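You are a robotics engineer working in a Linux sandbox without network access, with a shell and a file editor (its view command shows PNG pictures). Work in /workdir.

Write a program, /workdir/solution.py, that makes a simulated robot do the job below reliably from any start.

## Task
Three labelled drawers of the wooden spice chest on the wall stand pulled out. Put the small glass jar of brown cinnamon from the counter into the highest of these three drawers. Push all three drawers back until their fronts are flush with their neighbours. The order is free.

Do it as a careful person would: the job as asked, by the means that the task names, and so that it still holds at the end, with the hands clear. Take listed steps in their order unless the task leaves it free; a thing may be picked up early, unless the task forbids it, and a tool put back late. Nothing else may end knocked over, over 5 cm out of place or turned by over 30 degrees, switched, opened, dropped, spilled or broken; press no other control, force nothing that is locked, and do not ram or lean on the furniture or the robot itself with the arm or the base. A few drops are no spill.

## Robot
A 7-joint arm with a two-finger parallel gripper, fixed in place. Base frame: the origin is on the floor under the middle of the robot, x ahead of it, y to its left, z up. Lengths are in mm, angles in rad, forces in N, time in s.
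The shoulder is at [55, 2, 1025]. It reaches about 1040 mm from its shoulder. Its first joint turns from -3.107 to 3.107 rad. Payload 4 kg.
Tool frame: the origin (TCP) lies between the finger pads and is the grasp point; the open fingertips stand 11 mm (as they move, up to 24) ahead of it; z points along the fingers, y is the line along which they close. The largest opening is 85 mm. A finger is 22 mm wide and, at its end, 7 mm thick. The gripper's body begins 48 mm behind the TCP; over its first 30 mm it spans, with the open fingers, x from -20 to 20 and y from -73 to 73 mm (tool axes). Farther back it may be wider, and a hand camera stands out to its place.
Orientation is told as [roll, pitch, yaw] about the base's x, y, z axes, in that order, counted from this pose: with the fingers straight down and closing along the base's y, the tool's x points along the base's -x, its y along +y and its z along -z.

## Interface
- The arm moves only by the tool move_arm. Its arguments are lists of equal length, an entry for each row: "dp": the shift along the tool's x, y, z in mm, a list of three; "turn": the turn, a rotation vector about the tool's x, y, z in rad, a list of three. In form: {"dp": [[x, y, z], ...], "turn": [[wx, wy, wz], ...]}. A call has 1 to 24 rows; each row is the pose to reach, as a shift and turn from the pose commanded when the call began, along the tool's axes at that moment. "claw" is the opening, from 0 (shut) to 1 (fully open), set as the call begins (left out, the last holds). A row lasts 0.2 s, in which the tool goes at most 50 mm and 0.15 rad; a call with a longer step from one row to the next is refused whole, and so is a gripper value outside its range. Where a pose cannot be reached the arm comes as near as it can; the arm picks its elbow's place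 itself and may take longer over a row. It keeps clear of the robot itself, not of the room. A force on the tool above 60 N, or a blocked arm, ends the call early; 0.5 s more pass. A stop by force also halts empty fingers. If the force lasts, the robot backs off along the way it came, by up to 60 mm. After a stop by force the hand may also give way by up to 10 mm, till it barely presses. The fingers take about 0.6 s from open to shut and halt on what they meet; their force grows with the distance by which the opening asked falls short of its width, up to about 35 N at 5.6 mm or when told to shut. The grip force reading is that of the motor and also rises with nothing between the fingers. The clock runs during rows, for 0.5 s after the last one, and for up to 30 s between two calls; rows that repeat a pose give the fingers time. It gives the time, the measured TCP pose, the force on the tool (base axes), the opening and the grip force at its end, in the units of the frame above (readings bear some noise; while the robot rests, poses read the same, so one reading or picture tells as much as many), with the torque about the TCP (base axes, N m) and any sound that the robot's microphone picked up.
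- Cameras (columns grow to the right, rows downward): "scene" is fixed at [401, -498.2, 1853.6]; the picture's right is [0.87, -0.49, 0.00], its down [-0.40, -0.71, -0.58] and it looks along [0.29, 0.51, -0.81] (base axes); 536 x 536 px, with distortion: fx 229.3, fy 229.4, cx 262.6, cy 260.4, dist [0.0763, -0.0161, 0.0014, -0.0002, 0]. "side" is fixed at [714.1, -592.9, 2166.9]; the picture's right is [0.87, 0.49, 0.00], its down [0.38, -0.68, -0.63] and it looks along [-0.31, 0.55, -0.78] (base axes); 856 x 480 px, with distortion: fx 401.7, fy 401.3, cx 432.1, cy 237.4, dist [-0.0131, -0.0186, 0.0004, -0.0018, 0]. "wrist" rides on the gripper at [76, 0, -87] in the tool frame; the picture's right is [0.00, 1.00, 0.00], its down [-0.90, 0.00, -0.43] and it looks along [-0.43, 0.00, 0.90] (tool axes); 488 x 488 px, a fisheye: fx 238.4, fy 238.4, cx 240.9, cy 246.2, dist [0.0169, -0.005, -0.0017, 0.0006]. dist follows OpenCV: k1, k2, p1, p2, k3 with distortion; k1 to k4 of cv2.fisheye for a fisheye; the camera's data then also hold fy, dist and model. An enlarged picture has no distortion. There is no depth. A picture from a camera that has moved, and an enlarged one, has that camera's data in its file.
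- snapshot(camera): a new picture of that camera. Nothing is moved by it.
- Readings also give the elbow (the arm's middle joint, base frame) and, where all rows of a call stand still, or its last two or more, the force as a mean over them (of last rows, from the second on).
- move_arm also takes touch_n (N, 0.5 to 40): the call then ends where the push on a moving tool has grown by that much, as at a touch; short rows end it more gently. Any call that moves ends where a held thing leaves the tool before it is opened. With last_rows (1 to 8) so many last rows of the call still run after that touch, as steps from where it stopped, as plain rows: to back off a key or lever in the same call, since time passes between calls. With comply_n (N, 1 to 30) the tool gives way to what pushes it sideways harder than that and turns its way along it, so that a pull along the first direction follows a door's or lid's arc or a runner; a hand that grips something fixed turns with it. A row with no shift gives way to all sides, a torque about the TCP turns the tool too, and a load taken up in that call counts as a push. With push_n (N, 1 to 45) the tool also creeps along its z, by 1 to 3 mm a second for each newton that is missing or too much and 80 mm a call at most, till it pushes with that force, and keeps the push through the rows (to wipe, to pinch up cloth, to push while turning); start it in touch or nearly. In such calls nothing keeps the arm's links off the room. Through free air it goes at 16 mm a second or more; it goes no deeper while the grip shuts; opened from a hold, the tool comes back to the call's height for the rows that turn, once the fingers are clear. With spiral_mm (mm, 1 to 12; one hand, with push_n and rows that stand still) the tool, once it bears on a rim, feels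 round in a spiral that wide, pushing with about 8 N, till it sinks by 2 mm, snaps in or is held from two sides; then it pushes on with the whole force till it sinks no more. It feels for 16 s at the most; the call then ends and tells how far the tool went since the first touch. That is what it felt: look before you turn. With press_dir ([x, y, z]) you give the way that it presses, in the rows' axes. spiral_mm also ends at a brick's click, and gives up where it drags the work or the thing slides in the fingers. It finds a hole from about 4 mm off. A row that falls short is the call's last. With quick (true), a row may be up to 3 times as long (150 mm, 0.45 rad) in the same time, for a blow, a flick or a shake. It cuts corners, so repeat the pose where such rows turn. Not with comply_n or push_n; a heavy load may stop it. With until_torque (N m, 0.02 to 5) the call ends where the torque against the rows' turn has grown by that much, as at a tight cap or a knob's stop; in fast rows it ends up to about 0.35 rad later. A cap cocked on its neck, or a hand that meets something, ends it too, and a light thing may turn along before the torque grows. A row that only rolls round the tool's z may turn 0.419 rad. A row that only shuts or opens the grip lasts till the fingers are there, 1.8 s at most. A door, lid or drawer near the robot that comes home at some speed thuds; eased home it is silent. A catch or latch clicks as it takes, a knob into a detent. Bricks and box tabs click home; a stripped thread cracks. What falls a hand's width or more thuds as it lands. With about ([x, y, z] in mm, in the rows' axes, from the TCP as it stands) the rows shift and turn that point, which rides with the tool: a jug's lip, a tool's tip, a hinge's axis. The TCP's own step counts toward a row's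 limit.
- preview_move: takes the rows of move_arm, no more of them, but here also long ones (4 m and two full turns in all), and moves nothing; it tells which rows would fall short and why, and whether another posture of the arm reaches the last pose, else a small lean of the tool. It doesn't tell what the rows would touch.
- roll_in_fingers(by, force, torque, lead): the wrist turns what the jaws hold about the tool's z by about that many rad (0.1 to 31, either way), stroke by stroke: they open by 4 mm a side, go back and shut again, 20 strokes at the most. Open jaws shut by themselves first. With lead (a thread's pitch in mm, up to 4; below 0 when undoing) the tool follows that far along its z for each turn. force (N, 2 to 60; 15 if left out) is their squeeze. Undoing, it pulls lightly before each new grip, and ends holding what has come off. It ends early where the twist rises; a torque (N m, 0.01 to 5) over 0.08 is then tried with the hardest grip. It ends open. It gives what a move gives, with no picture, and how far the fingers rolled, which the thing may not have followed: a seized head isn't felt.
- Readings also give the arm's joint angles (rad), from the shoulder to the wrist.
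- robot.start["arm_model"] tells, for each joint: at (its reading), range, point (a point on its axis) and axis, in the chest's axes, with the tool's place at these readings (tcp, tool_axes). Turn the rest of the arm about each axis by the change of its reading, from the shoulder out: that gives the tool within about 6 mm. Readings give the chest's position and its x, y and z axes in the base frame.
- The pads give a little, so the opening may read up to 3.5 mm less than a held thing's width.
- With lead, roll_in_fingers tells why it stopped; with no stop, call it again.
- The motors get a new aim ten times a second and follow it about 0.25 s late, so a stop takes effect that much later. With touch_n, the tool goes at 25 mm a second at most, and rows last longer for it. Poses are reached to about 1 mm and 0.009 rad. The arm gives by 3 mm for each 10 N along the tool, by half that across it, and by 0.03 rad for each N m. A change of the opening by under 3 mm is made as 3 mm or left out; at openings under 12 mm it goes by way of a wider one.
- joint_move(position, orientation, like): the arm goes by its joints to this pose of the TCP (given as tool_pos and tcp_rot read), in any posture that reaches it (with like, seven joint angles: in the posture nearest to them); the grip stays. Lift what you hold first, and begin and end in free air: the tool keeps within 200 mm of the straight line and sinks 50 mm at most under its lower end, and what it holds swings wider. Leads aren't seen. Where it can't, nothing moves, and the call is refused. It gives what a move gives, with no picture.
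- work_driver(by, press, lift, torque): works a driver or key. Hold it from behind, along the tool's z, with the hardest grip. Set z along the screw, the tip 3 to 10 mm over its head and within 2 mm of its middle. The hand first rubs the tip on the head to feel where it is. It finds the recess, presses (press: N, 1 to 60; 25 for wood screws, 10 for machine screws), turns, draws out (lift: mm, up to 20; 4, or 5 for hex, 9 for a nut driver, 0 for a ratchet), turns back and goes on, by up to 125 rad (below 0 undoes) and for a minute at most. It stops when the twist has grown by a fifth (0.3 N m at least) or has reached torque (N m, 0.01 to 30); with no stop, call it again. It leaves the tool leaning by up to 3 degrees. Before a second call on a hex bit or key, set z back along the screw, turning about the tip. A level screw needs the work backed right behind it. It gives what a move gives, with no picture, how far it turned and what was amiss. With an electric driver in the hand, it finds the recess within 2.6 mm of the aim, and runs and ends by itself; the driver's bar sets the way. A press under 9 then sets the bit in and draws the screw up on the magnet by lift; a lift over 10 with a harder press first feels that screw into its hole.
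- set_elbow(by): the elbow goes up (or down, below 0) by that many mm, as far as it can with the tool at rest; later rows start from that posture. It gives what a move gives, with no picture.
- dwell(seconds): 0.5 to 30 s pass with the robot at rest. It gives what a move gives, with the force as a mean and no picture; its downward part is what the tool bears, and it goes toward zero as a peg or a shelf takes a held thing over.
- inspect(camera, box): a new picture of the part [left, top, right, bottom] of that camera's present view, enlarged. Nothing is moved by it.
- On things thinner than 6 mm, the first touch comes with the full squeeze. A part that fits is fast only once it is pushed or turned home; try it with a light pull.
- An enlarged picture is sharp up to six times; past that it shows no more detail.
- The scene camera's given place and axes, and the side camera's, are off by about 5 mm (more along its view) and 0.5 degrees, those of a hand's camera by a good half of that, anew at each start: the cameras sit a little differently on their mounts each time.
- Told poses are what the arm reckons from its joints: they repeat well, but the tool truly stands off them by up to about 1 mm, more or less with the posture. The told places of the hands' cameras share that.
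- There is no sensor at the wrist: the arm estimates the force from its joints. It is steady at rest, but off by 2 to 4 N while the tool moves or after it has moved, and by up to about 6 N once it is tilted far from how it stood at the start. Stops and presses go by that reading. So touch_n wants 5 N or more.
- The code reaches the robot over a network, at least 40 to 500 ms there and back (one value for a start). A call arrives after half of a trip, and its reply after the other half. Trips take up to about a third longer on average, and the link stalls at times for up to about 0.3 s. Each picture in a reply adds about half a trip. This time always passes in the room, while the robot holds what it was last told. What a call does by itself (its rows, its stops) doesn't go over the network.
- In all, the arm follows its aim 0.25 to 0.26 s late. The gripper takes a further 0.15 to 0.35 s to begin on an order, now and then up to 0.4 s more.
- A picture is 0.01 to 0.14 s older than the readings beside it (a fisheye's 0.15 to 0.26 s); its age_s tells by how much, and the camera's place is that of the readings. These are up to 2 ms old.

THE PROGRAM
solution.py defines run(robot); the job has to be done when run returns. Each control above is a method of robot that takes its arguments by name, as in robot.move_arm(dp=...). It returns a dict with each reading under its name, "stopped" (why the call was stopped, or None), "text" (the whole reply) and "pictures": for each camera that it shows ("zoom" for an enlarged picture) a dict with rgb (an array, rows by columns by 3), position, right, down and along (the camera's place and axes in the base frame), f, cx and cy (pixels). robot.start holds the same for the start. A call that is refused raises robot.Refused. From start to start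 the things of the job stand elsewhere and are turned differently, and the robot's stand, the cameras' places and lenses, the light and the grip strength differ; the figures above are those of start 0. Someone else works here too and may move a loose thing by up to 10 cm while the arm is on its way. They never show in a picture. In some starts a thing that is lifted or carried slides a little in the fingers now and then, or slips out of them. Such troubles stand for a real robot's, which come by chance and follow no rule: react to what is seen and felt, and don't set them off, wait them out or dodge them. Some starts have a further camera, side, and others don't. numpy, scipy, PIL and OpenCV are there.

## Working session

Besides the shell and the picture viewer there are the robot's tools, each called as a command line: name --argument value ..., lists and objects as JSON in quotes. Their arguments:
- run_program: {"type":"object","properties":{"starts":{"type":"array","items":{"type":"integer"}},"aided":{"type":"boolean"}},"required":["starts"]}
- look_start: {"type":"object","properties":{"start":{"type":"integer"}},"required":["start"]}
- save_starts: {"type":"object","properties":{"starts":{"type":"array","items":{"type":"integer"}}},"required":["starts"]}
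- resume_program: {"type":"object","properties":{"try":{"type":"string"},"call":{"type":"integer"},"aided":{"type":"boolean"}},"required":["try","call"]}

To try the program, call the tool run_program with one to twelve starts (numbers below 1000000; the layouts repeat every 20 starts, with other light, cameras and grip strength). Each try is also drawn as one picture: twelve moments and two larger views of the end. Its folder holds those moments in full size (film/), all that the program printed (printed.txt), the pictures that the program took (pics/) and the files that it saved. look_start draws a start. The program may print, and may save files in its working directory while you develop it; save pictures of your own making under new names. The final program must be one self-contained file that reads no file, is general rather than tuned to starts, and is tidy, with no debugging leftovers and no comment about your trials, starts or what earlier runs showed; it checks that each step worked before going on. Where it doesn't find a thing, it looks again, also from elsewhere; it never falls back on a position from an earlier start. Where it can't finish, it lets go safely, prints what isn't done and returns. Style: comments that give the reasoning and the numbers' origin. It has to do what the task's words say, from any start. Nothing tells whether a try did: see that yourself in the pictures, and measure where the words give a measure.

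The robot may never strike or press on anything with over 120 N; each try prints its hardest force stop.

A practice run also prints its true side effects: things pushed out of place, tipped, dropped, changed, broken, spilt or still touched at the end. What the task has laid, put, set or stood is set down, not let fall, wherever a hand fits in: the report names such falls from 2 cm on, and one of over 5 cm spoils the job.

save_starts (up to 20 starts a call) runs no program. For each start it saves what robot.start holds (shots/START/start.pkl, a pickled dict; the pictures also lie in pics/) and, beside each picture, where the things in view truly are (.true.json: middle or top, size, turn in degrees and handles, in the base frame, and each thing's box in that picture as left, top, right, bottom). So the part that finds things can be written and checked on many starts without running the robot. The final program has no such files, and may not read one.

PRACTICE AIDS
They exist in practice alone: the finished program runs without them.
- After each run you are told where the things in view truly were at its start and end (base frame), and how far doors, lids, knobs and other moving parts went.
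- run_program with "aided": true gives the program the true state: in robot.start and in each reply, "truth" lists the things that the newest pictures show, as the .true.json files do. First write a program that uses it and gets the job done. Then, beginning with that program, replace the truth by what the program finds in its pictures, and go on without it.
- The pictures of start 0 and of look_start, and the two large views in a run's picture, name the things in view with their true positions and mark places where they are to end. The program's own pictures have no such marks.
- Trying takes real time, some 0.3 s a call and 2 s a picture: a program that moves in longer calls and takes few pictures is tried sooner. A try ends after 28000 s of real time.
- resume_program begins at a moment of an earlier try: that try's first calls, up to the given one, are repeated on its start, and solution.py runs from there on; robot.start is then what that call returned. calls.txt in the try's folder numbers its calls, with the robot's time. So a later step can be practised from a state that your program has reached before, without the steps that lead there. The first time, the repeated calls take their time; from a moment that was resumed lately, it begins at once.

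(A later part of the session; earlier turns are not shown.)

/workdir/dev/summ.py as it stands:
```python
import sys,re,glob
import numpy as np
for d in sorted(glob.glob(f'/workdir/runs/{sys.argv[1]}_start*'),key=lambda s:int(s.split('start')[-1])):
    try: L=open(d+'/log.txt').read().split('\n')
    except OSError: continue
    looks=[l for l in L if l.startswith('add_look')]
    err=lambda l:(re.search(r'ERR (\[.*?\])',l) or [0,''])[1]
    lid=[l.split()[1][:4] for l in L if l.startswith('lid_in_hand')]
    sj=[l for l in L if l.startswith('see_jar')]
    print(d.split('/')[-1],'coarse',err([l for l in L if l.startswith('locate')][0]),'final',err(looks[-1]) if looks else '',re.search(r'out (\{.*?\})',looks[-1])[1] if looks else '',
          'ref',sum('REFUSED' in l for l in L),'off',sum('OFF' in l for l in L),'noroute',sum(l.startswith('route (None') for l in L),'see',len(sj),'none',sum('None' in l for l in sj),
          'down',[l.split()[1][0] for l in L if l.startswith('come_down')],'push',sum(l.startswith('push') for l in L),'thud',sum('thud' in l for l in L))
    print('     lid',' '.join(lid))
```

run_program --starts '[4,6,9,10,12,13,14,15,16,17,18,19]' --aided true

```text
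start 4: the program ran to its end; ended at 153 s after 96 calls; force stops 0; side effects: none; picture: runs/012_start4/film.png
truly, at the start (base frame, mm): cinnamon jar middle [32.0, -710.0, 909.0], turned 51.0 degrees; cinnamon drawer middle [511.0, 175.0, 1290.0], slid to 120.0 (shut 0.0, open 125.0); sugar drawer middle [551.0, -125.0, 1182.0], slid to 80.0 (shut 0.0, open 125.0); walnut drawer middle [531.0, 25.0, 1074.0], slid to 100.0 (shut 0.0, open 125.0); walnut middle [536.0, 10.0, 1062.0], turned -88.0 degrees; sugar cube middle [554.0, -103.0, 1161.0], turned -84.0 degrees; walnut middle [537.0, 66.0, 1062.0], turned -103.0 degrees; sugar cube middle [583.0, -102.0, 1161.0], turned -70.0 degrees; walnut middle [588.0, 11.0, 1062.0], turned -107.0 degrees; sage drawer middle [631.0, 25.0, 1182.0], slid to 0.0 (shut 0.0, open 125.0); bay leaf drawer middle [631.0, -125.0, 1074.0], slid to 0.0 (shut 0.0, open 125.0); aniseed drawer middle [631.0, 25.0, 1290.0], slid to 0.0 (shut 0.0, open 125.0); mahlab drawer middle [631.0, -125.0, 1290.0], slid to 0.0 (shut 0.0, open 125.0); linden drawer middle [631.0, 175.0, 1182.0], slid to 0.0 (shut 0.0, open 125.0); garlic drawer middle [631.0, 175.0, 1074.0], slid to 0.0 (shut 0.0, open 125.0); tea drawer middle [631.0, -275.0, 1182.0], slid to -0.0 (shut 0.0, open 125.0)
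truly, at the end (base frame, mm): cinnamon jar middle [660.0, 176.0, 1305.0], turned 151.0 degrees; cinnamon drawer middle [631.0, 175.0, 1290.0], slid to -0.0 (shut 0.0, open 125.0); sugar drawer middle [631.0, -125.0, 1182.0], slid to -0.0 (shut 0.0, open 125.0); walnut drawer middle [631.0, 25.0, 1074.0], slid to -0.0 (shut 0.0, open 125.0); mahlab drawer middle [631.0, -125.0, 1290.0], slid to 0.0 (shut 0.0, open 125.0); aniseed drawer middle [631.0, 25.0, 1290.0], slid to 0.0 (shut 0.0, open 125.0); sage drawer middle [631.0, 25.0, 1182.0], slid to 0.0 (shut 0.0, open 125.0); sugar cube middle [634.0, -103.0, 1161.0], turned -84.0 degrees; soap drawer middle [631.0, -275.0, 1290.0], slid to 0.0 (shut 0.0, open 125.0); sugar cube middle [663.0, -102.0, 1161.0], turned -70.0 degrees
truly, parts that move: cinnamon drawer slides from 0 (shut) to 125 (open) mm: 120 at the start, -0 to 120 on the way, -0 at the end; sugar drawer slides from 0 (shut) to 125 (open) mm: 80 at the start, -0 to 80 on the way, -0 at the end; walnut drawer slides from 0 (shut) to 125 (open) mm: 100 at the start, -0 to 100 on the way, -0 at the end; sage drawer slides from 0 (shut) to 125 (open) mm: 0 at the start, 0 to 0 on the way, 0 at the end; bay leaf drawer slides from 0 (shut) to 125 (open) mm: 0 at the start, 0 to 0 on the way, 0 at the end; aniseed drawer slides from 0 (shut) to 125 (open) mm: 0 at the start, 0 to 0 on the way, 0 at the end; mahlab drawer slides from 0 (shut) to 125 (open) mm: 0 at the start, 0 to 0 on the way, 0 at the end; linden drawer slides from 0 (shut) to 125 (open) mm: 0 at the start, 0 to 0 on the way, 0 at the end
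The jar stands in the highest drawer, and the three drawers are flush.

start 6: the program ran to its end; ended at 154 s after 89 calls; force stops 0; side effects: none; picture: runs/012_start6/film.png
truly, at the start (base frame, mm): cinnamon jar middle [617.0, -436.0, 909.0], turned -56.0 degrees; cinnamon drawer middle [450.0, 485.0, 1290.0], slid to 120.0 (shut 0.0, open 125.0); sugar drawer middle [690.0, 301.0, 1182.0], slid to 80.0 (shut 0.0, open 125.0); walnut drawer middle [570.0, 393.0, 1074.0], slid to 100.0 (shut 0.0, open 125.0); sugar cube middle [677.0, 319.0, 1161.0], turned -39.0 degrees
truly, at the end (base frame, mm): cinnamon jar middle [549.0, 584.0, 1305.0], turned 27.0 degrees; cinnamon drawer middle [534.0, 570.0, 1290.0], slid to -0.0 (shut 0.0, open 125.0); sugar drawer middle [747.0, 358.0, 1182.0], slid to -0.0 (shut 0.0, open 125.0); walnut drawer middle [641.0, 464.0, 1074.0], slid to -0.0 (shut 0.0, open 125.0); mahlab drawer middle [747.0, 358.0, 1290.0], slid to 0.0 (shut 0.0, open 125.0); aniseed drawer middle [641.0, 464.0, 1290.0], slid to 0.0 (shut 0.0, open 125.0); sage drawer middle [641.0, 464.0, 1182.0], slid to 0.0 (shut 0.0, open 125.0); sugar cube middle [734.0, 376.0, 1161.0], turned -39.0 degrees; soap drawer middle [853.0, 252.0, 1290.0], slid to 0.0 (shut 0.0, open 125.0); sugar cube middle [753.0, 396.0, 1161.0], turned -25.0 degrees
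truly, parts that move: cinnamon drawer slides from 0 (shut) to 125 (open) mm: 120 at the start, -0 to 120 on the way, -0 at the end; sugar drawer slides from 0 (shut) to 125 (open) mm: 80 at the start, -0 to 80 on the way, -0 at the end; walnut drawer slides from 0 (shut) to 125 (open) mm: 100 at the start, -0 to 100 on the way, -0 at the end; sage drawer slides from 0 (shut) to 125 (open) mm: 0 at the start, 0 to 0 on the way, 0 at the end; aniseed drawer slides from 0 (shut) to 125 (open) mm: 0 at the start, 0 to 0 on the way, 0 at the end; linden drawer slides from 0 (shut) to 125 (open) mm: 0 at the start, 0 to 0 on the way, 0 at the end; garlic drawer slides from 0 (shut) to 125 (open) mm: 0 at the start, 0 to 0 on the way, 0 at the end; mahlab drawer slides from 0 (shut) to 125 (open) mm: 0 at the start, 0 to 0 on the way, 0 at the end
The jar stands in the highest drawer, and the three drawers are flush.

start 9: the program ran to its end; ended at 146 s after 90 calls; force stops 0; side effects: none; picture: runs/012_start9/film.png
truly, at the start (base frame, mm): cinnamon jar middle [54.0, -680.0, 909.0], turned 162.0 degrees; cinnamon drawer middle [611.0, 175.0, 1290.0], slid to 120.0 (shut 0.0, open 125.0); sugar drawer middle [651.0, -125.0, 1182.0], slid to 80.0 (shut 0.0, open 125.0); walnut drawer middle [631.0, 25.0, 1074.0], slid to 100.0 (shut 0.0, open 125.0); walnut middle [636.0, 10.0, 1062.0], turned -88.0 degrees; sugar cube middle [654.0, -103.0, 1161.0], turned -84.0 degrees; walnut middle [688.0, 11.0, 1062.0], turned -107.0 degrees; sage drawer middle [731.0, 25.0, 1182.0], slid to 0.0 (shut 0.0, open 125.0); bay leaf drawer middle [731.0, -125.0, 1074.0], slid to 0.0 (shut 0.0, open 125.0); aniseed drawer middle [731.0, 25.0, 1290.0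], slid to 0.0 (shut 0.0, open 125.0); mahlab drawer middle [731.0, -125.0, 1290.0], slid to 0.0 (shut 0.0, open 125.0); linden drawer middle [731.0, 175.0, 1182.0], slid to 0.0 (shut 0.0, open 125.0); garlic drawer middle [731.0, 175.0, 1074.0], slid to 0.0 (shut 0.0, open 125.0); tea drawer middle [731.0, -275.0, 1182.0], slid to -0.0 (shut 0.0, open 125.0); clove drawer middle [731.0, -275.0, 1074.0], slid to 0.0 (shut 0.0, open 125.0)
truly, at the end (base frame, mm): cinnamon jar middle [753.0, 172.0, 1305.0], turned -109.0 degrees; cinnamon drawer middle [731.0, 175.0, 1290.0], slid to -0.0 (shut 0.0, open 125.0); sugar drawer middle [731.0, -125.0, 1182.0], slid to -0.0 (shut 0.0, open 125.0); walnut drawer middle [731.0, 25.0, 1074.0], slid to -0.0 (shut 0.0, open 125.0); mahlab drawer middle [731.0, -125.0, 1290.0], slid to 0.0 (shut 0.0, open 125.0); aniseed drawer middle [731.0, 25.0, 1290.0], slid to 0.0 (shut 0.0, open 125.0); sage drawer middle [731.0, 25.0, 1182.0], slid to 0.0 (shut 0.0, open 125.0); sugar cube middle [734.0, -103.0, 1161.0], turned -84.0 degrees; bay leaf drawer middle [731.0, -125.0, 1074.0], slid to 0.0 (shut 0.0, open 125.0); soap drawer middle [731.0, -275.0, 1290.0], slid to 0.0 (shut 0.0, open 125.0); walnut middle [736.0, 10.0, 1062.0], turned -88.0 degrees; tea drawer middle [731.0, -275.0, 1182.0], slid to -0.0 (shut 0.0, open 125.0); linden drawer middle [731.0, 175.0, 1182.0], slid to 0.0 (shut 0.0, open 125.0)
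truly, parts that move: cinnamon drawer slides from 0 (shut) to 125 (open) mm: 120 at the start, -0 to 120 on the way, -0 at the end; sugar drawer slides from 0 (shut) to 125 (open) mm: 80 at the start, -0 to 80 on the way, -0 at the end; walnut drawer slides from 0 (shut) to 125 (open) mm: 100 at the start, -0 to 100 on the way, -0 at the end; sage drawer slides from 0 (shut) to 125 (open) mm: 0 at the start, 0 to 0 on the way, 0 at the end; bay leaf drawer slides from 0 (shut) to 125 (open) mm: 0 at the start, 0 to 0 on the way, 0 at the end; aniseed drawer slides from 0 (shut) to 125 (open) mm: 0 at the start, 0 to 0 on the way, 0 at the end; mahlab drawer slides from 0 (shut) to 125 (open) mm: 0 at the start, 0 to 0 on the way, 0 at the end; linden drawer slides from 0 (shut) to 125 (open) mm: 0 at the start, 0 to 0 on the way, 0 at the end
The jar stands in the highest drawer, and the three drawers are flush.

start 10: the program ran to its end; ended at 169 s after 89 calls; force stops 0; side effects: none; picture: runs/012_start10/film.png
truly, at the start (base frame, mm): cinnamon jar middle [167.0, -612.0, 909.0], turned -21.0 degrees; cinnamon drawer middle [661.0, 125.0, 1290.0], slid to 120.0 (shut 0.0, open 125.0); sugar drawer middle [701.0, -175.0, 1182.0], slid to 80.0 (shut 0.0, open 125.0); walnut drawer middle [681.0, -25.0, 1074.0], slid to 100.0 (shut 0.0, open 125.0); walnut middle [686.0, -40.0, 1062.0], turned -88.0 degrees; walnut middle [687.0, 16.0, 1062.0], turned -103.0 degrees; sugar cube middle [706.0, -122.0, 1161.0], turned -102.0 degrees; sugar cube middle [704.0, -153.0, 1161.0], turned -84.0 degrees; walnut middle [738.0, -39.0, 1062.0], turned -107.0 degrees; sugar cube middle [736.0, -124.0, 1161.0], turned -73.0 degrees; walnut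 middle [737.0, 12.0, 1062.0], turned -99.0 degrees; sugar cube middle [733.0, -152.0, 1161.0], turned -70.0 degrees; sage drawer middle [781.0, -25.0, 1182.0], slid to 0.0 (shut 0.0, open 125.0); bay leaf drawer middle [781.0, -175.0, 1074.0], slid to 0.0 (shut 0.0, open 125.0); aniseed drawer middle [781.0, -25.0, 1290.0], slid to 0.0 (shut 0.0, open 125.0); linden drawer middle [781.0, 125.0, 1182.0], slid to 0.0 (shut 0.0, open 125.0)
truly, at the end (base frame, mm): cinnamon jar middle [802.0, 125.0, 1305.0], turned 59.0 degrees; cinnamon drawer middle [781.0, 125.0, 1290.0], slid to -0.0 (shut 0.0, open 125.0); sugar drawer middle [781.0, -175.0, 1182.0], slid to -0.0 (shut 0.0, open 125.0); walnut drawer middle [781.0, -25.0, 1074.0], slid to -0.0 (shut 0.0, open 125.0); aniseed drawer middle [781.0, -25.0, 1290.0], slid to 0.0 (shut 0.0, open 125.0); mahlab drawer middle [781.0, -175.0, 1290.0], slid to 0.0 (shut 0.0, open 125.0); sage drawer middle [781.0, -25.0, 1182.0], slid to 0.0 (shut 0.0, open 125.0); sugar cube middle [786.0, -122.0, 1161.0], turned -102.0 degrees; sugar cube middle [784.0, -153.0, 1161.0], turned -84.0 degrees; sugar cube middle [813.0, -152.0, 1161.0], turned -70.0 degrees; sugar cube middle [816.0, -124.0, 1161.0], turned -73.0 degrees; bay leaf drawer middle [781.0, -175.0, 1074.0], slid to 0.0 (shut 0.0, open 125.0); soap drawer middle [781.0, -325.0, 1290.0], slid to 0.0 (shut 0.0, open 125.0); walnut middle [786.0, -40.0, 1062.0], turned -88.0 degrees; linden drawer middle [781.0, 125.0, 1182.0], slid to 0.0 (shut 0.0, open 125.0); tea drawer middle [781.0, -325.0, 1182.0], slid to -0.0 (shut 0.0, open 125.0)
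truly, parts that move: cinnamon drawer slides from 0 (shut) to 125 (open) mm: 120 at the start, -0 to 120 on the way, -0 at the end; sugar drawer slides from 0 (shut) to 125 (open) mm: 80 at the start, -0 to 80 on the way, -0 at the end; walnut drawer slides from 0 (shut) to 125 (open) mm: 100 at the start, -0 to 100 on the way, -0 at the end; sage drawer slides from 0 (shut) to 125 (open) mm: 0 at the start, 0 to 0 on the way, 0 at the end; bay leaf drawer slides from 0 (shut) to 125 (open) mm: 0 at the start, 0 to 0 on the way, 0 at the end; aniseed drawer slides from 0 (shut) to 125 (open) mm: 0 at the start, 0 to 0 on the way, 0 at the end; linden drawer slides from 0 (shut) to 125 (open) mm: 0 at the start, 0 to 0 on the way, 0 at the end; garlic drawer slides from 0 (shut) to 125 (open) mm: 0 at the start, 0 to 0 on the way, 0 at the end
The jar stands in the highest drawer, and the three drawers are flush.

start 12: the program ran to its end; ended at 166 s after 112 calls; force stops 0; side effects: none; picture: runs/012_start12/film.png
truly, at the start (base frame, mm): cinnamon jar middle [544.0, -395.0, 909.0], turned -40.0 degrees; cinnamon drawer middle [379.0, 556.0, 1290.0], slid to 120.0 (shut 0.0, open 125.0); sugar drawer middle [619.0, 372.0, 1182.0], slid to 80.0 (shut 0.0, open 125.0); walnut drawer middle [499.0, 464.0, 1074.0], slid to 100.0 (shut 0.0, open 125.0); walnut middle [513.0, 457.0, 1062.0], turned -43.0 degrees
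truly, at the end (base frame, mm): cinnamon jar middle [481.0, 654.0, 1305.0], turned 45.0 degrees; cinnamon drawer middle [464.0, 641.0, 1290.0], slid to -0.0 (shut 0.0, open 125.0); sugar drawer middle [676.0, 428.0, 1182.0], slid to -0.0 (shut 0.0, open 125.0); walnut drawer middle [570.0, 534.0, 1074.0], slid to -0.0 (shut 0.0, open 125.0); mahlab drawer middle [676.0, 428.0, 1290.0], slid to 0.0 (shut 0.0, open 125.0); aniseed drawer middle [570.0, 534.0, 1290.0], slid to 0.0 (shut 0.0, open 125.0); sage drawer middle [570.0, 534.0, 1182.0], slid to 0.0 (shut 0.0, open 125.0); bay leaf drawer middle [676.0, 428.0, 1074.0], slid to 0.0 (shut 0.0, open 125.0); soap drawer middle [782.0, 322.0, 1290.0], slid to 0.0 (shut 0.0, open 125.0); walnut middle [584.0, 528.0, 1062.0], turned -43.0 degrees; tea drawer middle [782.0, 322.0, 1182.0], slid to -0.0 (shut 0.0, open 125.0); linden drawer middle [464.0, 641.0, 1182.0], slid to 0.0 (shut 0.0, open 125.0); olive oil soap middle [787.0, 357.0, 1279.0], turned -45.0 degrees; walnut middle [545.0, 567.0, 1062.0], turned -58.0 degrees
truly, parts that move: cinnamon drawer slides from 0 (shut) to 125 (open) mm: 120 at the start, -0 to 120 on the way, -0 at the end; sugar drawer slides from 0 (shut) to 125 (open) mm: 80 at the start, -0 to 80 on the way, -0 at the end; walnut drawer slides from 0 (shut) to 125 (open) mm: 100 at the start, -0 to 100 on the way, -0 at the end; mahlab drawer slides from 0 (shut) to 125 (open) mm: 0 at the start, 0 to 0 on the way, 0 at the end; aniseed drawer slides from 0 (shut) to 125 (open) mm: 0 at the start, 0 to 0 on the way, 0 at the end; sage drawer slides from 0 (shut) to 125 (open) mm: 0 at the start, 0 to 0 on the way, 0 at the end; soap drawer slides from 0 (shut) to 125 (open) mm: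 0 at the start, 0 to 0 on the way, 0 at the end; tea drawer slides from 0 (shut) to 125 (open) mm: -0 at the start, -0 to -0 on the way, -0 at the end
The jar stands in the highest drawer, and the three drawers are flush.

start 13: the program ran to its end; ended at 126 s after 82 calls; force stops 0; side effects: none; picture: runs/012_start13/film.png
truly, at the start (base frame, mm): cinnamon jar middle [462.0, -565.0, 909.0], turned 78.0 degrees; cinnamon drawer middle [711.0, 75.0, 1290.0], slid to 120.0 (shut 0.0, open 125.0); sugar drawer middle [751.0, -225.0, 1182.0], slid to 80.0 (shut 0.0, open 125.0); walnut drawer middle [731.0, -75.0, 1074.0], slid to 100.0 (shut 0.0, open 125.0); walnut middle [736.0, -90.0, 1062.0], turned -88.0 degrees; walnut middle [737.0, -34.0, 1062.0], turned -103.0 degrees; sugar cube middle [756.0, -172.0, 1161.0], turned -102.0 degrees; sugar cube middle [754.0, -203.0, 1161.0], turned -84.0 degrees; walnut middle [787.0, -38.0, 1062.0], turned -99.0 degrees; sugar cube middle [786.0, -174.0, 1161.0], turned -73.0 degrees; sugar cube middle [783.0, -202.0, 1161.0], turned -70.0 degrees; sage drawer middle [831.0, -75.0, 1182.0], slid to 0.0 (shut 0.0, open 125.0); bay leaf drawer middle [831.0, -225.0, 1074.0], slid to 0.0 (shut 0.0, open 125.0); aniseed drawer middle [831.0, -75.0, 1290.0], slid to 0.0 (shut 0.0, open 125.0); linden drawer middle [831.0, 75.0, 1182.0], slid to 0.0 (shut 0.0, open 125.0); garlic drawer middle [831.0, 75.0, 1074.0], slid to 0.0 (shut 0.0, open 125.0)
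truly, at the end (base frame, mm): cinnamon jar middle [853.0, 76.0, 1305.0], turned 141.0 degrees; cinnamon drawer middle [831.0, 75.0, 1290.0], slid to -0.0 (shut 0.0, open 125.0); sugar drawer middle [831.0, -225.0, 1182.0], slid to -0.0 (shut 0.0, open 125.0); walnut drawer middle [831.0, -75.0, 1074.0], slid to -0.0 (shut 0.0, open 125.0); sage drawer middle [831.0, -75.0, 1182.0], slid to 0.0 (shut 0.0, open 125.0); sugar cube middle [834.0, -203.0, 1161.0], turned -84.0 degrees; mahlab drawer middle [831.0, -225.0, 1290.0], slid to 0.0 (shut 0.0, open 125.0); aniseed drawer middle [831.0, -75.0, 1290.0], slid to 0.0 (shut 0.0, open 125.0); bay leaf drawer middle [831.0, -225.0, 1074.0], slid to 0.0 (shut 0.0, open 125.0); walnut middle [836.0, -90.0, 1062.0], turned -88.0 degrees; walnut middle [837.0, -34.0, 1062.0], turned -103.0 degrees; tea drawer middle [831.0, -375.0, 1182.0], slid to -0.0 (shut 0.0, open 125.0); linden drawer middle [831.0, 75.0, 1182.0], slid to 0.0 (shut 0.0, open 125.0); soap drawer middle [831.0, -375.0, 1290.0], slid to 0.0 (shut 0.0, open 125.0); olive oil soap middle [860.0, -354.0, 1279.0], turned -90.0 degrees; clove drawer middle [831.0, -375.0, 1074.0], slid to 0.0 (shut 0.0, open 125.0)
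truly, parts that move: cinnamon drawer slides from 0 (shut) to 125 (open) mm: 120 at the start, -0 to 120 on the way, -0 at the end; sugar drawer slides from 0 (shut) to 125 (open) mm: 80 at the start, -0 to 80 on the way, -0 at the end; walnut drawer slides from 0 (shut) to 125 (open) mm: 100 at the start, -0 to 100 on the way, -0 at the end; sage drawer slides from 0 (shut) to 125 (open) mm: 0 at the start, 0 to 0 on the way, 0 at the end; bay leaf drawer slides from 0 (shut) to 125 (open) mm: 0 at the start, 0 to 0 on the way, 0 at the end; aniseed drawer slides from 0 (shut) to 125 (open) mm: 0 at the start, 0 to 0 on the way, 0 at the end; linden drawer slides from 0 (shut) to 125 (open) mm: 0 at the start, 0 to 0 on the way, 0 at the end; garlic drawer slides from 0 (shut) to 125 (open) mm: 0 at the start, 0 to 0 on the way, 0 at the end
The jar stands in the highest drawer, and the three drawers are flush.

start 14: the program ran to its end; ended at 196 s after 106 calls; force stops 0; side effects: none; picture: runs/012_start14/film.png
truly, at the start (base frame, mm): cinnamon jar middle [57.0, -612.0, 909.0], turned -43.0 degrees; cinnamon drawer middle [661.0, 225.0, 1290.0], slid to 120.0 (shut 0.0, open 125.0); sugar drawer middle [701.0, -75.0, 1182.0], slid to 80.0 (shut 0.0, open 125.0); walnut drawer middle [681.0, 75.0, 1074.0], slid to 100.0 (shut 0.0, open 125.0); walnut middle [686.0, 60.0, 1062.0], turned -88.0 degrees; sugar cube middle [704.0, -53.0, 1161.0], turned -84.0 degrees; walnut middle [687.0, 116.0, 1062.0], turned -103.0 degrees; sugar cube middle [733.0, -52.0, 1161.0], turned -70.0 degrees; walnut middle [738.0, 61.0, 1062.0], turned -107.0 degrees; walnut middle [737.0, 112.0, 1062.0], turned -99.0 degrees; bay leaf drawer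 middle [781.0, -75.0, 1074.0], slid to 0.0 (shut 0.0, open 125.0); sage drawer middle [781.0, 75.0, 1182.0], slid to 0.0 (shut 0.0, open 125.0); mahlab drawer middle [781.0, -75.0, 1290.0], slid to 0.0 (shut 0.0, open 125.0); aniseed drawer middle [781.0, 75.0, 1290.0], slid to 0.0 (shut 0.0, open 125.0)
truly, at the end (base frame, mm): cinnamon jar middle [802.0, 223.0, 1305.0], turned 50.0 degrees; cinnamon drawer middle [781.0, 225.0, 1290.0], slid to -0.0 (shut 0.0, open 125.0); sugar drawer middle [781.0, -75.0, 1182.0], slid to -0.0 (shut 0.0, open 125.0); walnut drawer middle [781.0, 75.0, 1074.0], slid to -0.0 (shut 0.0, open 125.0); aniseed drawer middle [781.0, 75.0, 1290.0], slid to 0.0 (shut 0.0, open 125.0); mahlab drawer middle [781.0, -75.0, 1290.0], slid to 0.0 (shut 0.0, open 125.0); sage drawer middle [781.0, 75.0, 1182.0], slid to 0.0 (shut 0.0, open 125.0); sugar cube middle [784.0, -53.0, 1161.0], turned -84.0 degrees; sugar cube middle [813.0, -52.0, 1161.0], turned -70.0 degrees; bay leaf drawer middle [781.0, -75.0, 1074.0], slid to 0.0 (shut 0.0, open 125.0); soap drawer middle [781.0, -225.0, 1290.0], slid to 0.0 (shut 0.0, open 125.0); walnut middle [786.0, 60.0, 1062.0], turned -88.0 degrees; linden drawer middle [781.0, 225.0, 1182.0], slid to 0.0 (shut 0.0, open 125.0); tea drawer middle [781.0, -225.0, 1182.0], slid to -0.0 (shut 0.0, open 125.0); olive oil soap middle [810.0, -204.0, 1279.0], turned -90.0 degrees; walnut middle [787.0, 116.0, 1062.0], turned -103.0 degrees
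truly, parts that move: cinnamon drawer slides from 0 (shut) to 125 (open) mm: 120 at the start, -0 to 120 on the way, -0 at the end; sugar drawer slides from 0 (shut) to 125 (open) mm: 80 at the start, -0 to 80 on the way, -0 at the end; walnut drawer slides from 0 (shut) to 125 (open) mm: 100 at the start, -0 to 100 on the way, -0 at the end; bay leaf drawer slides from 0 (shut) to 125 (open) mm: 0 at the start, 0 to 0 on the way, 0 at the end; sage drawer slides from 0 (shut) to 125 (open) mm: 0 at the start, 0 to 0 on the way, 0 at the end; mahlab drawer slides from 0 (shut) to 125 (open) mm: 0 at the start, 0 to 0 on the way, 0 at the end; aniseed drawer slides from 0 (shut) to 125 (open) mm: 0 at the start, 0 to 0 on the way, 0 at the end; tea drawer slides from 0 (shut) to 125 (open) mm: -0 at the start, -0 to -0 on the way, -0 at the end
The jar stands in the highest drawer, and the three drawers are flush.

start 15: the program ran to its end; ended at 148 s after 88 calls; force stops 0; side effects: none; picture: runs/012_start15/film.png
truly, at the start (base frame, mm): cinnamon jar middle [91.0, -563.0, 909.0], turned -7.0 degrees; cinnamon drawer middle [661.0, 125.0, 1290.0], slid to 120.0 (shut 0.0, open 125.0); sugar drawer middle [701.0, -175.0, 1182.0], slid to 80.0 (shut 0.0, open 125.0); walnut drawer middle [681.0, -25.0, 1074.0], slid to 100.0 (shut 0.0, open 125.0); walnut middle [686.0, -40.0, 1062.0], turned -88.0 degrees; walnut middle [687.0, 16.0, 1062.0], turned -103.0 degrees; sugar cube middle [706.0, -122.0, 1161.0], turned -102.0 degrees; sugar cube middle [704.0, -153.0, 1161.0], turned -84.0 degrees; walnut middle [738.0, -39.0, 1062.0], turned -107.0 degrees; sugar cube middle [736.0, -124.0, 1161.0], turned -73.0 degrees; walnut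 middle [737.0, 12.0, 1062.0], turned -99.0 degrees; sugar cube middle [733.0, -152.0, 1161.0], turned -70.0 degrees; sage drawer middle [781.0, -25.0, 1182.0], slid to 0.0 (shut 0.0, open 125.0); bay leaf drawer middle [781.0, -175.0, 1074.0], slid to 0.0 (shut 0.0, open 125.0); aniseed drawer middle [781.0, -25.0, 1290.0], slid to 0.0 (shut 0.0, open 125.0); linden drawer middle [781.0, 125.0, 1182.0], slid to 0.0 (shut 0.0, open 125.0)
truly, at the end (base frame, mm): cinnamon jar middle [803.0, 124.0, 1305.0], turned 79.0 degrees; cinnamon drawer middle [781.0, 125.0, 1290.0], slid to -0.0 (shut 0.0, open 125.0); sugar drawer middle [781.0, -175.0, 1182.0], slid to -0.0 (shut 0.0, open 125.0); walnut drawer middle [781.0, -25.0, 1074.0], slid to -0.0 (shut 0.0, open 125.0); mahlab drawer middle [781.0, -175.0, 1290.0], slid to 0.0 (shut 0.0, open 125.0); aniseed drawer middle [781.0, -25.0, 1290.0], slid to 0.0 (shut 0.0, open 125.0); sage drawer middle [781.0, -25.0, 1182.0], slid to 0.0 (shut 0.0, open 125.0); sugar cube middle [786.0, -122.0, 1161.0], turned -102.0 degrees; sugar cube middle [784.0, -153.0, 1161.0], turned -84.0 degrees; sugar cube middle [813.0, -152.0, 1161.0], turned -70.0 degrees; sugar cube middle [816.0, -124.0, 1161.0], turned -73.0 degrees; bay leaf drawer middle [781.0, -175.0, 1074.0], slid to 0.0 (shut 0.0, open 125.0); soap drawer middle [781.0, -325.0, 1290.0], slid to 0.0 (shut 0.0, open 125.0); walnut middle [786.0, -40.0, 1062.0], turned -88.0 degrees; tea drawer middle [781.0, -325.0, 1182.0], slid to -0.0 (shut 0.0, open 125.0); linden drawer middle [781.0, 125.0, 1182.0], slid to 0.0 (shut 0.0, open 125.0)
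truly, parts that move: cinnamon drawer slides from 0 (shut) to 125 (open) mm: 120 at the start, -0 to 120 on the way, -0 at the end; sugar drawer slides from 0 (shut) to 125 (open) mm: 80 at the start, -0 to 80 on the way, -0 at the end; walnut drawer slides from 0 (shut) to 125 (open) mm: 100 at the start, -0 to 100 on the way, -0 at the end; sage drawer slides from 0 (shut) to 125 (open) mm: 0 at the start, 0 to 0 on the way, 0 at the end; bay leaf drawer slides from 0 (shut) to 125 (open) mm: 0 at the start, 0 to 0 on the way, 0 at the end; aniseed drawer slides from 0 (shut) to 125 (open) mm: 0 at the start, 0 to 0 on the way, 0 at the end; linden drawer slides from 0 (shut) to 125 (open) mm: 0 at the start, 0 to 0 on the way, 0 at the end; garlic drawer slides from 0 (shut) to 125 (open) mm: 0 at the start, 0 to 0 on the way, 0 at the end
The jar stands in the highest drawer, and the three drawers are flush.

start 16: the program ran to its end; ended at 137 s after 87 calls; force stops 0; side effects: none; picture: runs/012_start16/film.png
truly, at the start (base frame, mm): cinnamon jar middle [17.0, -700.0, 909.0], turned -69.0 degrees; cinnamon drawer middle [511.0, 75.0, 1290.0], slid to 120.0 (shut 0.0, open 125.0); sugar drawer middle [551.0, -225.0, 1182.0], slid to 80.0 (shut 0.0, open 125.0); walnut drawer middle [531.0, -75.0, 1074.0], slid to 100.0 (shut 0.0, open 125.0); linden drawer middle [631.0, 75.0, 1182.0], slid to 0.0 (shut 0.0, open 125.0); garlic drawer middle [631.0, 75.0, 1074.0], slid to 0.0 (shut 0.0, open 125.0); walnut middle [537.0, -34.0, 1062.0], turned -103.0 degrees; walnut middle [587.0, -38.0, 1062.0], turned -99.0 degrees; walnut middle [536.0, -90.0, 1062.0], turned -88.0 degrees; walnut middle [588.0, -89.0, 1062.0], turned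 -107.0 degrees; sage drawer middle [631.0, -75.0, 1182.0], slid to 0.0 (shut 0.0, open 125.0)
truly, at the end (base frame, mm): cinnamon jar middle [655.0, 74.0, 1305.0], turned 25.0 degrees; cinnamon drawer middle [631.0, 75.0, 1290.0], slid to -0.0 (shut 0.0, open 125.0); sugar drawer middle [631.0, -225.0, 1182.0], slid to -0.0 (shut 0.0, open 125.0); walnut drawer middle [631.0, -75.0, 1074.0], slid to -0.0 (shut 0.0, open 125.0); mahlab drawer middle [631.0, -225.0, 1290.0], slid to 0.0 (shut 0.0, open 125.0); aniseed drawer middle [631.0, -75.0, 1290.0], slid to 0.0 (shut 0.0, open 125.0); sage drawer middle [631.0, -75.0, 1182.0], slid to 0.0 (shut 0.0, open 125.0); soap drawer middle [631.0, -375.0, 1290.0], slid to 0.0 (shut 0.0, open 125.0)
truly, parts that move: cinnamon drawer slides from 0 (shut) to 125 (open) mm: 120 at the start, -0 to 120 on the way, -0 at the end; sugar drawer slides from 0 (shut) to 125 (open) mm: 80 at the start, -0 to 80 on the way, -0 at the end; walnut drawer slides from 0 (shut) to 125 (open) mm: 100 at the start, -0 to 100 on the way, -0 at the end; linden drawer slides from 0 (shut) to 125 (open) mm: 0 at the start, 0 to 0 on the way, 0 at the end; garlic drawer slides from 0 (shut) to 125 (open) mm: 0 at the start, 0 to 0 on the way, 0 at the end; sage drawer slides from 0 (shut) to 125 (open) mm: 0 at the start, 0 to 0 on the way, 0 at the end; aniseed drawer slides from 0 (shut) to 125 (open) mm: 0 at the start, 0 to 0 on the way, 0 at the end; mahlab drawer slides from 0 (shut) to 125 (open) mm: 0 at the start, 0 to 0 on the way, 0 at the end
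The jar stands in the highest drawer, and the three drawers are flush.

start 17: the program ran to its end; ended at 152 s after 91 calls; force stops 0; side effects: none; picture: runs/012_start17/film.png
truly, at the start (base frame, mm): cinnamon jar middle [68.0, -648.0, 909.0], turned 112.0 degrees; cinnamon drawer middle [661.0, 25.0, 1290.0], slid to 120.0 (shut 0.0, open 125.0); sugar drawer middle [701.0, -275.0, 1182.0], slid to 80.0 (shut 0.0, open 125.0); walnut drawer middle [681.0, -125.0, 1074.0], slid to 100.0 (shut 0.0, open 125.0); walnut middle [687.0, -84.0, 1062.0], turned -103.0 degrees; linden drawer middle [781.0, 25.0, 1182.0], slid to 0.0 (shut 0.0, open 125.0); garlic drawer middle [781.0, 25.0, 1074.0], slid to 0.0 (shut 0.0, open 125.0); walnut middle [686.0, -140.0, 1062.0], turned -88.0 degrees; walnut middle [737.0, -88.0, 1062.0], turned -99.0 degrees; walnut middle [738.0, -139.0, 1062.0], turned -107.0 degrees; sage drawer middle [781.0, -125.0, 1182.0], slid to 0.0 (shut 0.0, open 125.0); aniseed drawer middle [781.0, -125.0, 1290.0], slid to 0.0 (shut 0.0, open 125.0); sugar cube middle [736.0, -224.0, 1161.0], turned -73.0 degrees; sugar cube middle [733.0, -252.0, 1161.0], turned -70.0 degrees
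truly, at the end (base frame, mm): cinnamon jar middle [801.0, 22.0, 1305.0], turned -160.0 degrees; cinnamon drawer middle [781.0, 25.0, 1290.0], slid to -0.0 (shut 0.0, open 125.0); sugar drawer middle [781.0, -275.0, 1182.0], slid to -0.0 (shut 0.0, open 125.0); walnut drawer middle [781.0, -125.0, 1074.0], slid to -0.0 (shut 0.0, open 125.0); mahlab drawer middle [781.0, -275.0, 1290.0], slid to 0.0 (shut 0.0, open 125.0); bay leaf drawer middle [781.0, -275.0, 1074.0], slid to 0.0 (shut 0.0, open 125.0); tea drawer middle [781.0, -425.0, 1182.0], slid to -0.0 (shut 0.0, open 125.0); sage drawer middle [781.0, -125.0, 1182.0], slid to 0.0 (shut 0.0, open 125.0); sugar cube middle [813.0, -252.0, 1161.0], turned -70.0 degrees; soap drawer middle [781.0, -425.0, 1290.0], slid to 0.0 (shut 0.0, open 125.0); sugar cube middle [816.0, -224.0, 1161.0], turned -73.0 degrees; clove drawer middle [781.0, -425.0, 1074.0], slid to 0.0 (shut 0.0, open 125.0); aniseed drawer middle [781.0, -125.0, 1290.0], slid to 0.0 (shut 0.0, open 125.0); walnut middle [786.0, -140.0, 1062.0], turned -88.0 degrees
truly, parts that move: cinnamon drawer slides from 0 (shut) to 125 (open) mm: 120 at the start, -0 to 120.2 on the way, -0 at the end; sugar drawer slides from 0 (shut) to 125 (open) mm: 80 at the start, -0 to 80 on the way, -0 at the end; walnut drawer slides from 0 (shut) to 125 (open) mm: 100 at the start, -0 to 100 on the way, -0 at the end; linden drawer slides from 0 (shut) to 125 (open) mm: 0 at the start, 0 to 0 on the way, 0 at the end; garlic drawer slides from 0 (shut) to 125 (open) mm: 0 at the start, 0 to 0 on the way, 0 at the end; sage drawer slides from 0 (shut) to 125 (open) mm: 0 at the start, 0 to 0 on the way, 0 at the end; aniseed drawer slides from 0 (shut) to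 125 (open) mm: 0 at the start, 0 to 0 on the way, 0 at the end; bay leaf drawer slides from 0 (shut) to 125 (open) mm: 0 at the start, 0 to 0 on the way, 0 at the end
The jar stands in the highest drawer, and the three drawers are flush.

start 18: the program ran to its end; ended at 144 s after 96 calls; force stops 0; side effects: none; picture: runs/012_start18/film.png
truly, at the start (base frame, mm): cinnamon jar middle [182.0, -621.0, 909.0], turned -147.0 degrees; cinnamon drawer middle [511.0, 75.0, 1290.0], slid to 120.0 (shut 0.0, open 125.0); sugar drawer middle [551.0, -225.0, 1182.0], slid to 80.0 (shut 0.0, open 125.0); walnut drawer middle [531.0, -75.0, 1074.0], slid to 100.0 (shut 0.0, open 125.0); linden drawer middle [631.0, 75.0, 1182.0], slid to 0.0 (shut 0.0, open 125.0); garlic drawer middle [631.0, 75.0, 1074.0], slid to 0.0 (shut 0.0, open 125.0); walnut middle [537.0, -34.0, 1062.0], turned -103.0 degrees; walnut middle [587.0, -38.0, 1062.0], turned -99.0 degrees; walnut middle [536.0, -90.0, 1062.0], turned -88.0 degrees; walnut middle [588.0, -89.0, 1062.0], turned -107.0 degrees; sage drawer middle [631.0, -75.0, 1182.0], slid to 0.0 (shut 0.0, open 125.0)
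truly, at the end (base frame, mm): cinnamon jar middle [652.0, 75.0, 1305.0], turned -71.0 degrees; cinnamon drawer middle [631.0, 75.0, 1290.0], slid to -0.0 (shut 0.0, open 125.0); sugar drawer middle [631.0, -225.0, 1182.0], slid to -0.0 (shut 0.0, open 125.0); walnut drawer middle [631.0, -75.0, 1074.0], slid to -0.0 (shut 0.0, open 125.0); aniseed drawer middle [631.0, -75.0, 1290.0], slid to 0.0 (shut 0.0, open 125.0); mahlab drawer middle [631.0, -225.0, 1290.0], slid to 0.0 (shut 0.0, open 125.0); sage drawer middle [631.0, -75.0, 1182.0], slid to 0.0 (shut 0.0, open 125.0); sugar cube middle [636.0, -172.0, 1161.0], turned -102.0 degrees; sugar cube middle [634.0, -203.0, 1161.0], turned -84.0 degrees; soap drawer middle [631.0, -375.0, 1290.0], slid to 0.0 (shut 0.0, open 125.0); sugar cube middle [663.0, -202.0, 1161.0], turned -70.0 degrees
truly, parts that move: cinnamon drawer slides from 0 (shut) to 125 (open) mm: 120 at the start, -0 to 120 on the way, -0 at the end; sugar drawer slides from 0 (shut) to 125 (open) mm: 80 at the start, -0 to 80 on the way, -0 at the end; walnut drawer slides from 0 (shut) to 125 (open) mm: 100 at the start, -0 to 100 on the way, -0 at the end; linden drawer slides from 0 (shut) to 125 (open) mm: 0 at the start, 0 to 0 on the way, 0 at the end; garlic drawer slides from 0 (shut) to 125 (open) mm: 0 at the start, 0 to 0 on the way, 0 at the end; sage drawer slides from 0 (shut) to 125 (open) mm: 0 at the start, 0 to 0 on the way, 0 at the end; aniseed drawer slides from 0 (shut) to 125 (open) mm: 0 at the start, 0 to 0 on the way, 0 at the end; mahlab drawer slides from 0 (shut) to 125 (open) mm: 0 at the start, 0 to 0 on the way, 0 at the end
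The jar stands in the highest drawer, and the three drawers are flush.

start 19: the program ran to its end; ended at 145 s after 87 calls; force stops 0; side effects: none; picture: runs/012_start19/film.png
truly, at the start (base frame, mm): cinnamon jar middle [50.0, -600.0, 909.0], turned 166.0 degrees; cinnamon drawer middle [611.0, 175.0, 1290.0], slid to 120.0 (shut 0.0, open 125.0); sugar drawer middle [651.0, -125.0, 1182.0], slid to 80.0 (shut 0.0, open 125.0); walnut drawer middle [631.0, 25.0, 1074.0], slid to 100.0 (shut 0.0, open 125.0); walnut middle [636.0, 10.0, 1062.0], turned -88.0 degrees; sugar cube middle [654.0, -103.0, 1161.0], turned -84.0 degrees; sugar cube middle [683.0, -102.0, 1161.0], turned -70.0 degrees; walnut middle [688.0, 11.0, 1062.0], turned -107.0 degrees; sage drawer middle [731.0, 25.0, 1182.0], slid to 0.0 (shut 0.0, open 125.0); bay leaf drawer middle [731.0, -125.0, 1074.0], slid to 0.0 (shut 0.0, open 125.0); aniseed drawer middle [731.0, 25.0, 1290.0], slid to 0.0 (shut 0.0, open 125.0); mahlab drawer middle [731.0, -125.0, 1290.0], slid to 0.0 (shut 0.0, open 125.0); linden drawer middle [731.0, 175.0, 1182.0], slid to 0.0 (shut 0.0, open 125.0); garlic drawer middle [731.0, 175.0, 1074.0], slid to 0.0 (shut 0.0, open 125.0); tea drawer middle [731.0, -275.0, 1182.0], slid to -0.0 (shut 0.0, open 125.0); clove drawer middle [731.0, -275.0, 1074.0], slid to 0.0 (shut 0.0, open 125.0)
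truly, at the end (base frame, mm): cinnamon jar middle [751.0, 174.0, 1305.0], turned -105.0 degrees; cinnamon drawer middle [731.0, 175.0, 1290.0], slid to -0.0 (shut 0.0, open 125.0); sugar drawer middle [731.0, -125.0, 1182.0], slid to -0.0 (shut 0.0, open 125.0); walnut drawer middle [731.0, 25.0, 1074.0], slid to -0.0 (shut 0.0, open 125.0); mahlab drawer middle [731.0, -125.0, 1290.0], slid to 0.0 (shut 0.0, open 125.0); aniseed drawer middle [731.0, 25.0, 1290.0], slid to 0.0 (shut 0.0, open 125.0); sage drawer middle [731.0, 25.0, 1182.0], slid to 0.0 (shut 0.0, open 125.0); sugar cube middle [734.0, -103.0, 1161.0], turned -84.0 degrees; soap drawer middle [731.0, -275.0, 1290.0], slid to 0.0 (shut 0.0, open 125.0); sugar cube middle [763.0, -102.0, 1161.0], turned -70.0 degrees
truly, parts that move: cinnamon drawer slides from 0 (shut) to 125 (open) mm: 120 at the start, -0 to 120 on the way, -0 at the end; sugar drawer slides from 0 (shut) to 125 (open) mm: 80 at the start, -0 to 80 on the way, -0 at the end; walnut drawer slides from 0 (shut) to 125 (open) mm: 100 at the start, -0 to 100 on the way, -0 at the end; sage drawer slides from 0 (shut) to 125 (open) mm: 0 at the start, 0 to 0 on the way, 0 at the end; bay leaf drawer slides from 0 (shut) to 125 (open) mm: 0 at the start, 0 to 0 on the way, 0 at the end; aniseed drawer slides from 0 (shut) to 125 (open) mm: 0 at the start, 0 to 0 on the way, 0 at the end; mahlab drawer slides from 0 (shut) to 125 (open) mm: 0 at the start, 0 to 0 on the way, 0 at the end; linden drawer slides from 0 (shut) to 125 (open) mm: 0 at the start, 0 to 0 on the way, 0 at the end
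The jar stands in the highest drawer, and the three drawers are flush.
```

```bash
cd /workdir && cp dev/main.py dev/good1.py && python3 dev/summ.py 012; grep -H -E "OFF|REFUSED" runs/012_start*/log.txt | cut -c10-260; grep -A16 -m1 "^come_down" runs/012_start12/log.txt | cut -c1-170;  grep -A16 -m1 "^come_down" runs/012_start14/log.txt | cut -c1-170
```

```text
012_start4 coarse [-2.   7.5  0. ] final [ 1.2 -0.8 -0.4] {(0, 0): -0.2, (2, 1): 0.4, (1, 2): 0.2} ref 0 off 0 noroute 0 see 6 none 0 down ['T'] push 3 thud 2
     lid 18.7 19.0 17.6 16.9 6.74 7.16 1.16
012_start6 coarse [14.   1.3  0. ] final [-0.8 -1.2 -0.6] {(1, 2): 0.1, (2, 1): 0.3, (0, 0): -0.2} ref 0 off 0 noroute 0 see 6 none 0 down ['T'] push 3 thud 1
     lid 16.7 16.3 16.4 16.3 18.6 19.7 20.7
012_start9 coarse [ 1.1 -2.   0. ] final [ 1.8 -2.  -0.5] {(1, 2): 0.7, (2, 1): 0.7, (0, 0): -0.1} ref 0 off 0 noroute 0 see 6 none 0 down ['T'] push 3 thud 3
     lid 19.5 18.7 18.5 18.1 20.3 20.4 20.8
012_start10 coarse [-1.8  0.5  0. ] final [ 1.  -0.6  0.2] {(1, 2): 0.4, (2, 1): -0.1, (0, 0): 0.3} ref 0 off 0 noroute 0 see 6 none 0 down ['T'] push 3 thud 1
     lid 17.6 16.6 17.0 16.9 19.2 19.8 20.0
012_start12 coarse [-1.9 -1.   0. ] final [ 1.6 -3.2 -1.7] {(0, 0): 0.9, (1, 2): 1.4, (2, 1): 0.3} ref 0 off 0 noroute 0 see 12 none 0 down ['T', 'T'] push 3 thud 1
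     lid 17.1 -24. -23. -23. 17.3 16.3 16.3 16.6 20.1 18.9 20.2
012_start13 coarse [-33.8  -4.1   0. ] final [-0.2 -1.8 -0.1] {(0, 0): -0.9, (1, 2): -1.2, (2, 1): 0.3} ref 0 off 0 noroute 0 see 6 none 0 down ['T'] push 3 thud 0
     lid 18.9 19.1 19.4 18.9 21.3 21.2 21.7
012_start14 coarse [7.8 2.4 0. ] final [ 0.1 -0.1 -0.1] {(1, 2): 0.2, (2, 1): -0.2, (0, 0): -0.4} ref 0 off 0 noroute 0 see 9 none 0 down ['F', 'T'] push 3 thud 0
     lid 19.4 15.1 15.8 16.7 19.0 20.0 20.2
012_start15 coarse [4.9 0.9 0. ] final [ 0.1 -1.2  0.1] {(0, 0): -0.4, (1, 2): 0.6, (2, 1): -0.2} ref 0 off 0 noroute 0 see 6 none 0 down ['T'] push 3 thud 2
     lid 18.0 18.2 18.1 18.2 19.7 20.9 21.8
012_start16 coarse [-6.9 -1.8  0. ] final [ 0.9 -1.5  0.6] {(0, 0): -0.7, (1, 2): -0.4, (2, 1): -0.2} ref 0 off 1 noroute 0 see 6 none 0 down ['T'] push 3 thud 1
     lid 19.4 18.4 18.2 18.0 19.9 21.7 22.8
012_start17 coarse [1.8 8.4 0. ] final [-0.5 -2.3  1. ] {(0, 0): -0.3, (1, 2): 0.7, (2, 1): 0.1} ref 0 off 2 noroute 0 see 6 none 0 down ['T'] push 3 thud 1
     lid 18.6 18.5 18.4 17.7 21.0 22.1 22.8
012_start18 coarse [-10.3  -9.5   0. ] final [ 1.3  0.5 -0.1] {(0, 0): -0.1, (1, 2): -0.2, (2, 1): -0.6} ref 0 off 0 noroute 0 see 10 none 0 down ['F', 'T'] push 3 thud 3
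     lid 18.4 19.2 18.5 18.5 17.6 19.6 20.3
012_start19 coarse [ 7.1 12.1  0. ] final [-1.  -1.1 -0.2] {(0, 0): -0.1, (1, 2): 0.8, (2, 1): 0.7} ref 0 off 0 noroute 0 see 6 none 0 down ['T'] push 3 thud 2
     lid 19.2 18.7 18.5 18.6 22.5 22.0 23.2
start16/log.txt:   joint_move 111.1 [ 367.5  -90.3 1479.2] F [-0.6  2.3 -0.3] w 0.0   q [0.31, -0.58, 0.21, 1.41, 0.29, 1.08, -0.43] ('OFF', [0.83, -0.63, 0.18, 1.41, 0.8, 1.29, -0.79])
start17/log.txt:   joint_move 11.8 [ 172.1 -319.6 1174.9] F [ 1.3  4.5 -0.4] w 0.0   q [-2.05, -0.02, -0.28, 1.62, -0.58, 1.58, 1.18] ('OFF', [-2.33, -0.02, -0.56, 1.62, -0.58, 1.58, 1.19])
start17/log.txt:   joint_move 146.9 [ 620.7 -133.2 1317. ] F [ 2.9  7.5 -1.3] w 0.0   q [-1.82, 0.44, -1.8, 1.84, -1.25, -0.06, 1.71] ('OFF', [-1.8, 0.47, -1.82, 1.83, -1.44, -0.1, 1.92])
come_down True [0.2]
   move_arm 82.1 [ 544.4 -396.7  933. ] F [-2.2 -0.2  1.4] w 47.5   q [-1.47, 1.14, -1.51, 1.91, -1.19, -1.08, 1.81] 
  snap 13 ([544.0, -396.0, 909.0], 0) 120.0
lid_in_hand 17.16174890224154 [0.0]
   move_arm 84.6 [ 544.6 -396.2  999.7] F [-2.2 -1.  -1.4] w 41.5   q [-1.49, 1.04, -1.61, 1.82, -1.37, -1.1, 1.94] 
  snap 14 ([548.0, -400.0, 937.0], 2) 120.0
lid_in_hand -24.068385120743475 [0.0]
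  snap 15 ([548.0, -400.0, 937.0], 2) 120.0
lid_in_hand -23.529947301660275 [0.0]
   move_arm 86.4 [ 544.9 -395.9  984. ] F [-2.4 -0.8 -1.2] w 41.5   q [-1.49, 1.06, -1.58, 1.84, -1.33, -1.09, 1.91] 
   move_arm 89.0 [ 544.2 -396.   972.7] F [-1.5  0.1  1.6] w 41.5 stopped in row 10: the force on the tool changed by as much as was asked; the commanded po  q [-1.48, 1.
  snap 16 ([548.0, -400.0, 910.0], 2) 120.0
lid_in_hand -23.706394169235278 [0.0]
lower_onto True [0.1]
   move_arm 90.4 [ 544.2 -396.   972.7] F [-1.4  0.3  1.4] w 76.1   q [-1.48, 1.08, -1.57, 1.86, -1.3, -1.09, 1.88] 
   move_arm 92.8 [ 544.4 -395.9 1133.3] F [-3.   0.8 -0.2] w 76.1   q [-1.5, 0.88, -1.77, 1.56, -1.67, -1.22, 2.22] 
pick_up False [0.6]
come_down False [0.1]
   move_arm 111.3 [  55.5 -610.3 1134. ] F [-0.2  0.3  0. ] w 76.0   q [-2.47, 0.74, -1.64, 1.6, 1.31, 1.03, -0.88] 
pick_up False [0.4]
   move_arm 112.3 [  55.8 -610.3 1133.6] F [0.2 0.7 0.5] w 76.0   q [-2.47, 0.74, -1.64, 1.6, 1.32, 1.03, -0.89] 
route (1, 0.3) [0.0]
   joint_move 113.8 [  85.3 -659.1 1132.8] F [ 2.1  1.8 -0.9] w 76.0   q [-2.28, 0.75, -1.49, 1.44, 1.3, 1.03, -0.83] ('like', [-2.28, 0.79, -1.55, 1.45, 1.35, 1.07, -0.8
travel True [0.0]
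go_to_best (array([ 0. , -0.7, -0.7]), 57) [0.1]
  snap 12 ([100.0, -680.0, 909.0], 0) 120.0
see_jar [ 101.2 -679.2  951. ] [0.0]
   move_arm 115.5 [ 102.1 -678.7 1132.7] F [1.  1.7 0.5] w 76.0   q [-2.19, 0.77, -1.45, 1.37, 1.31, 1.04, -0.82] 
   move_arm 117.2 [ 100.9 -679.6 1053. ] F [-0.4  0.   1. ] w 76.0   q [-2.2, 0.83, -1.35, 1.55, 1.47, 0.9, -1.0] 
  snap 13 ([100.0, -680.0, 909.0], 0) 120.0
see_jar [ 100.1 -679.3  951. ] [0.0]
   move_arm 118.9 [ 100.4 -679.3 1018.3] F [-0.6  0.1  0.7] w 76.0   q [-2.19, 0.86, -1.29, 1.61, 1.54, 0.84, -1.1] 
  snap 14 ([100.0, -680.0, 909.0], 0) 120.0
see_jar [  99.9 -679.1  951. ] [0.0]
```

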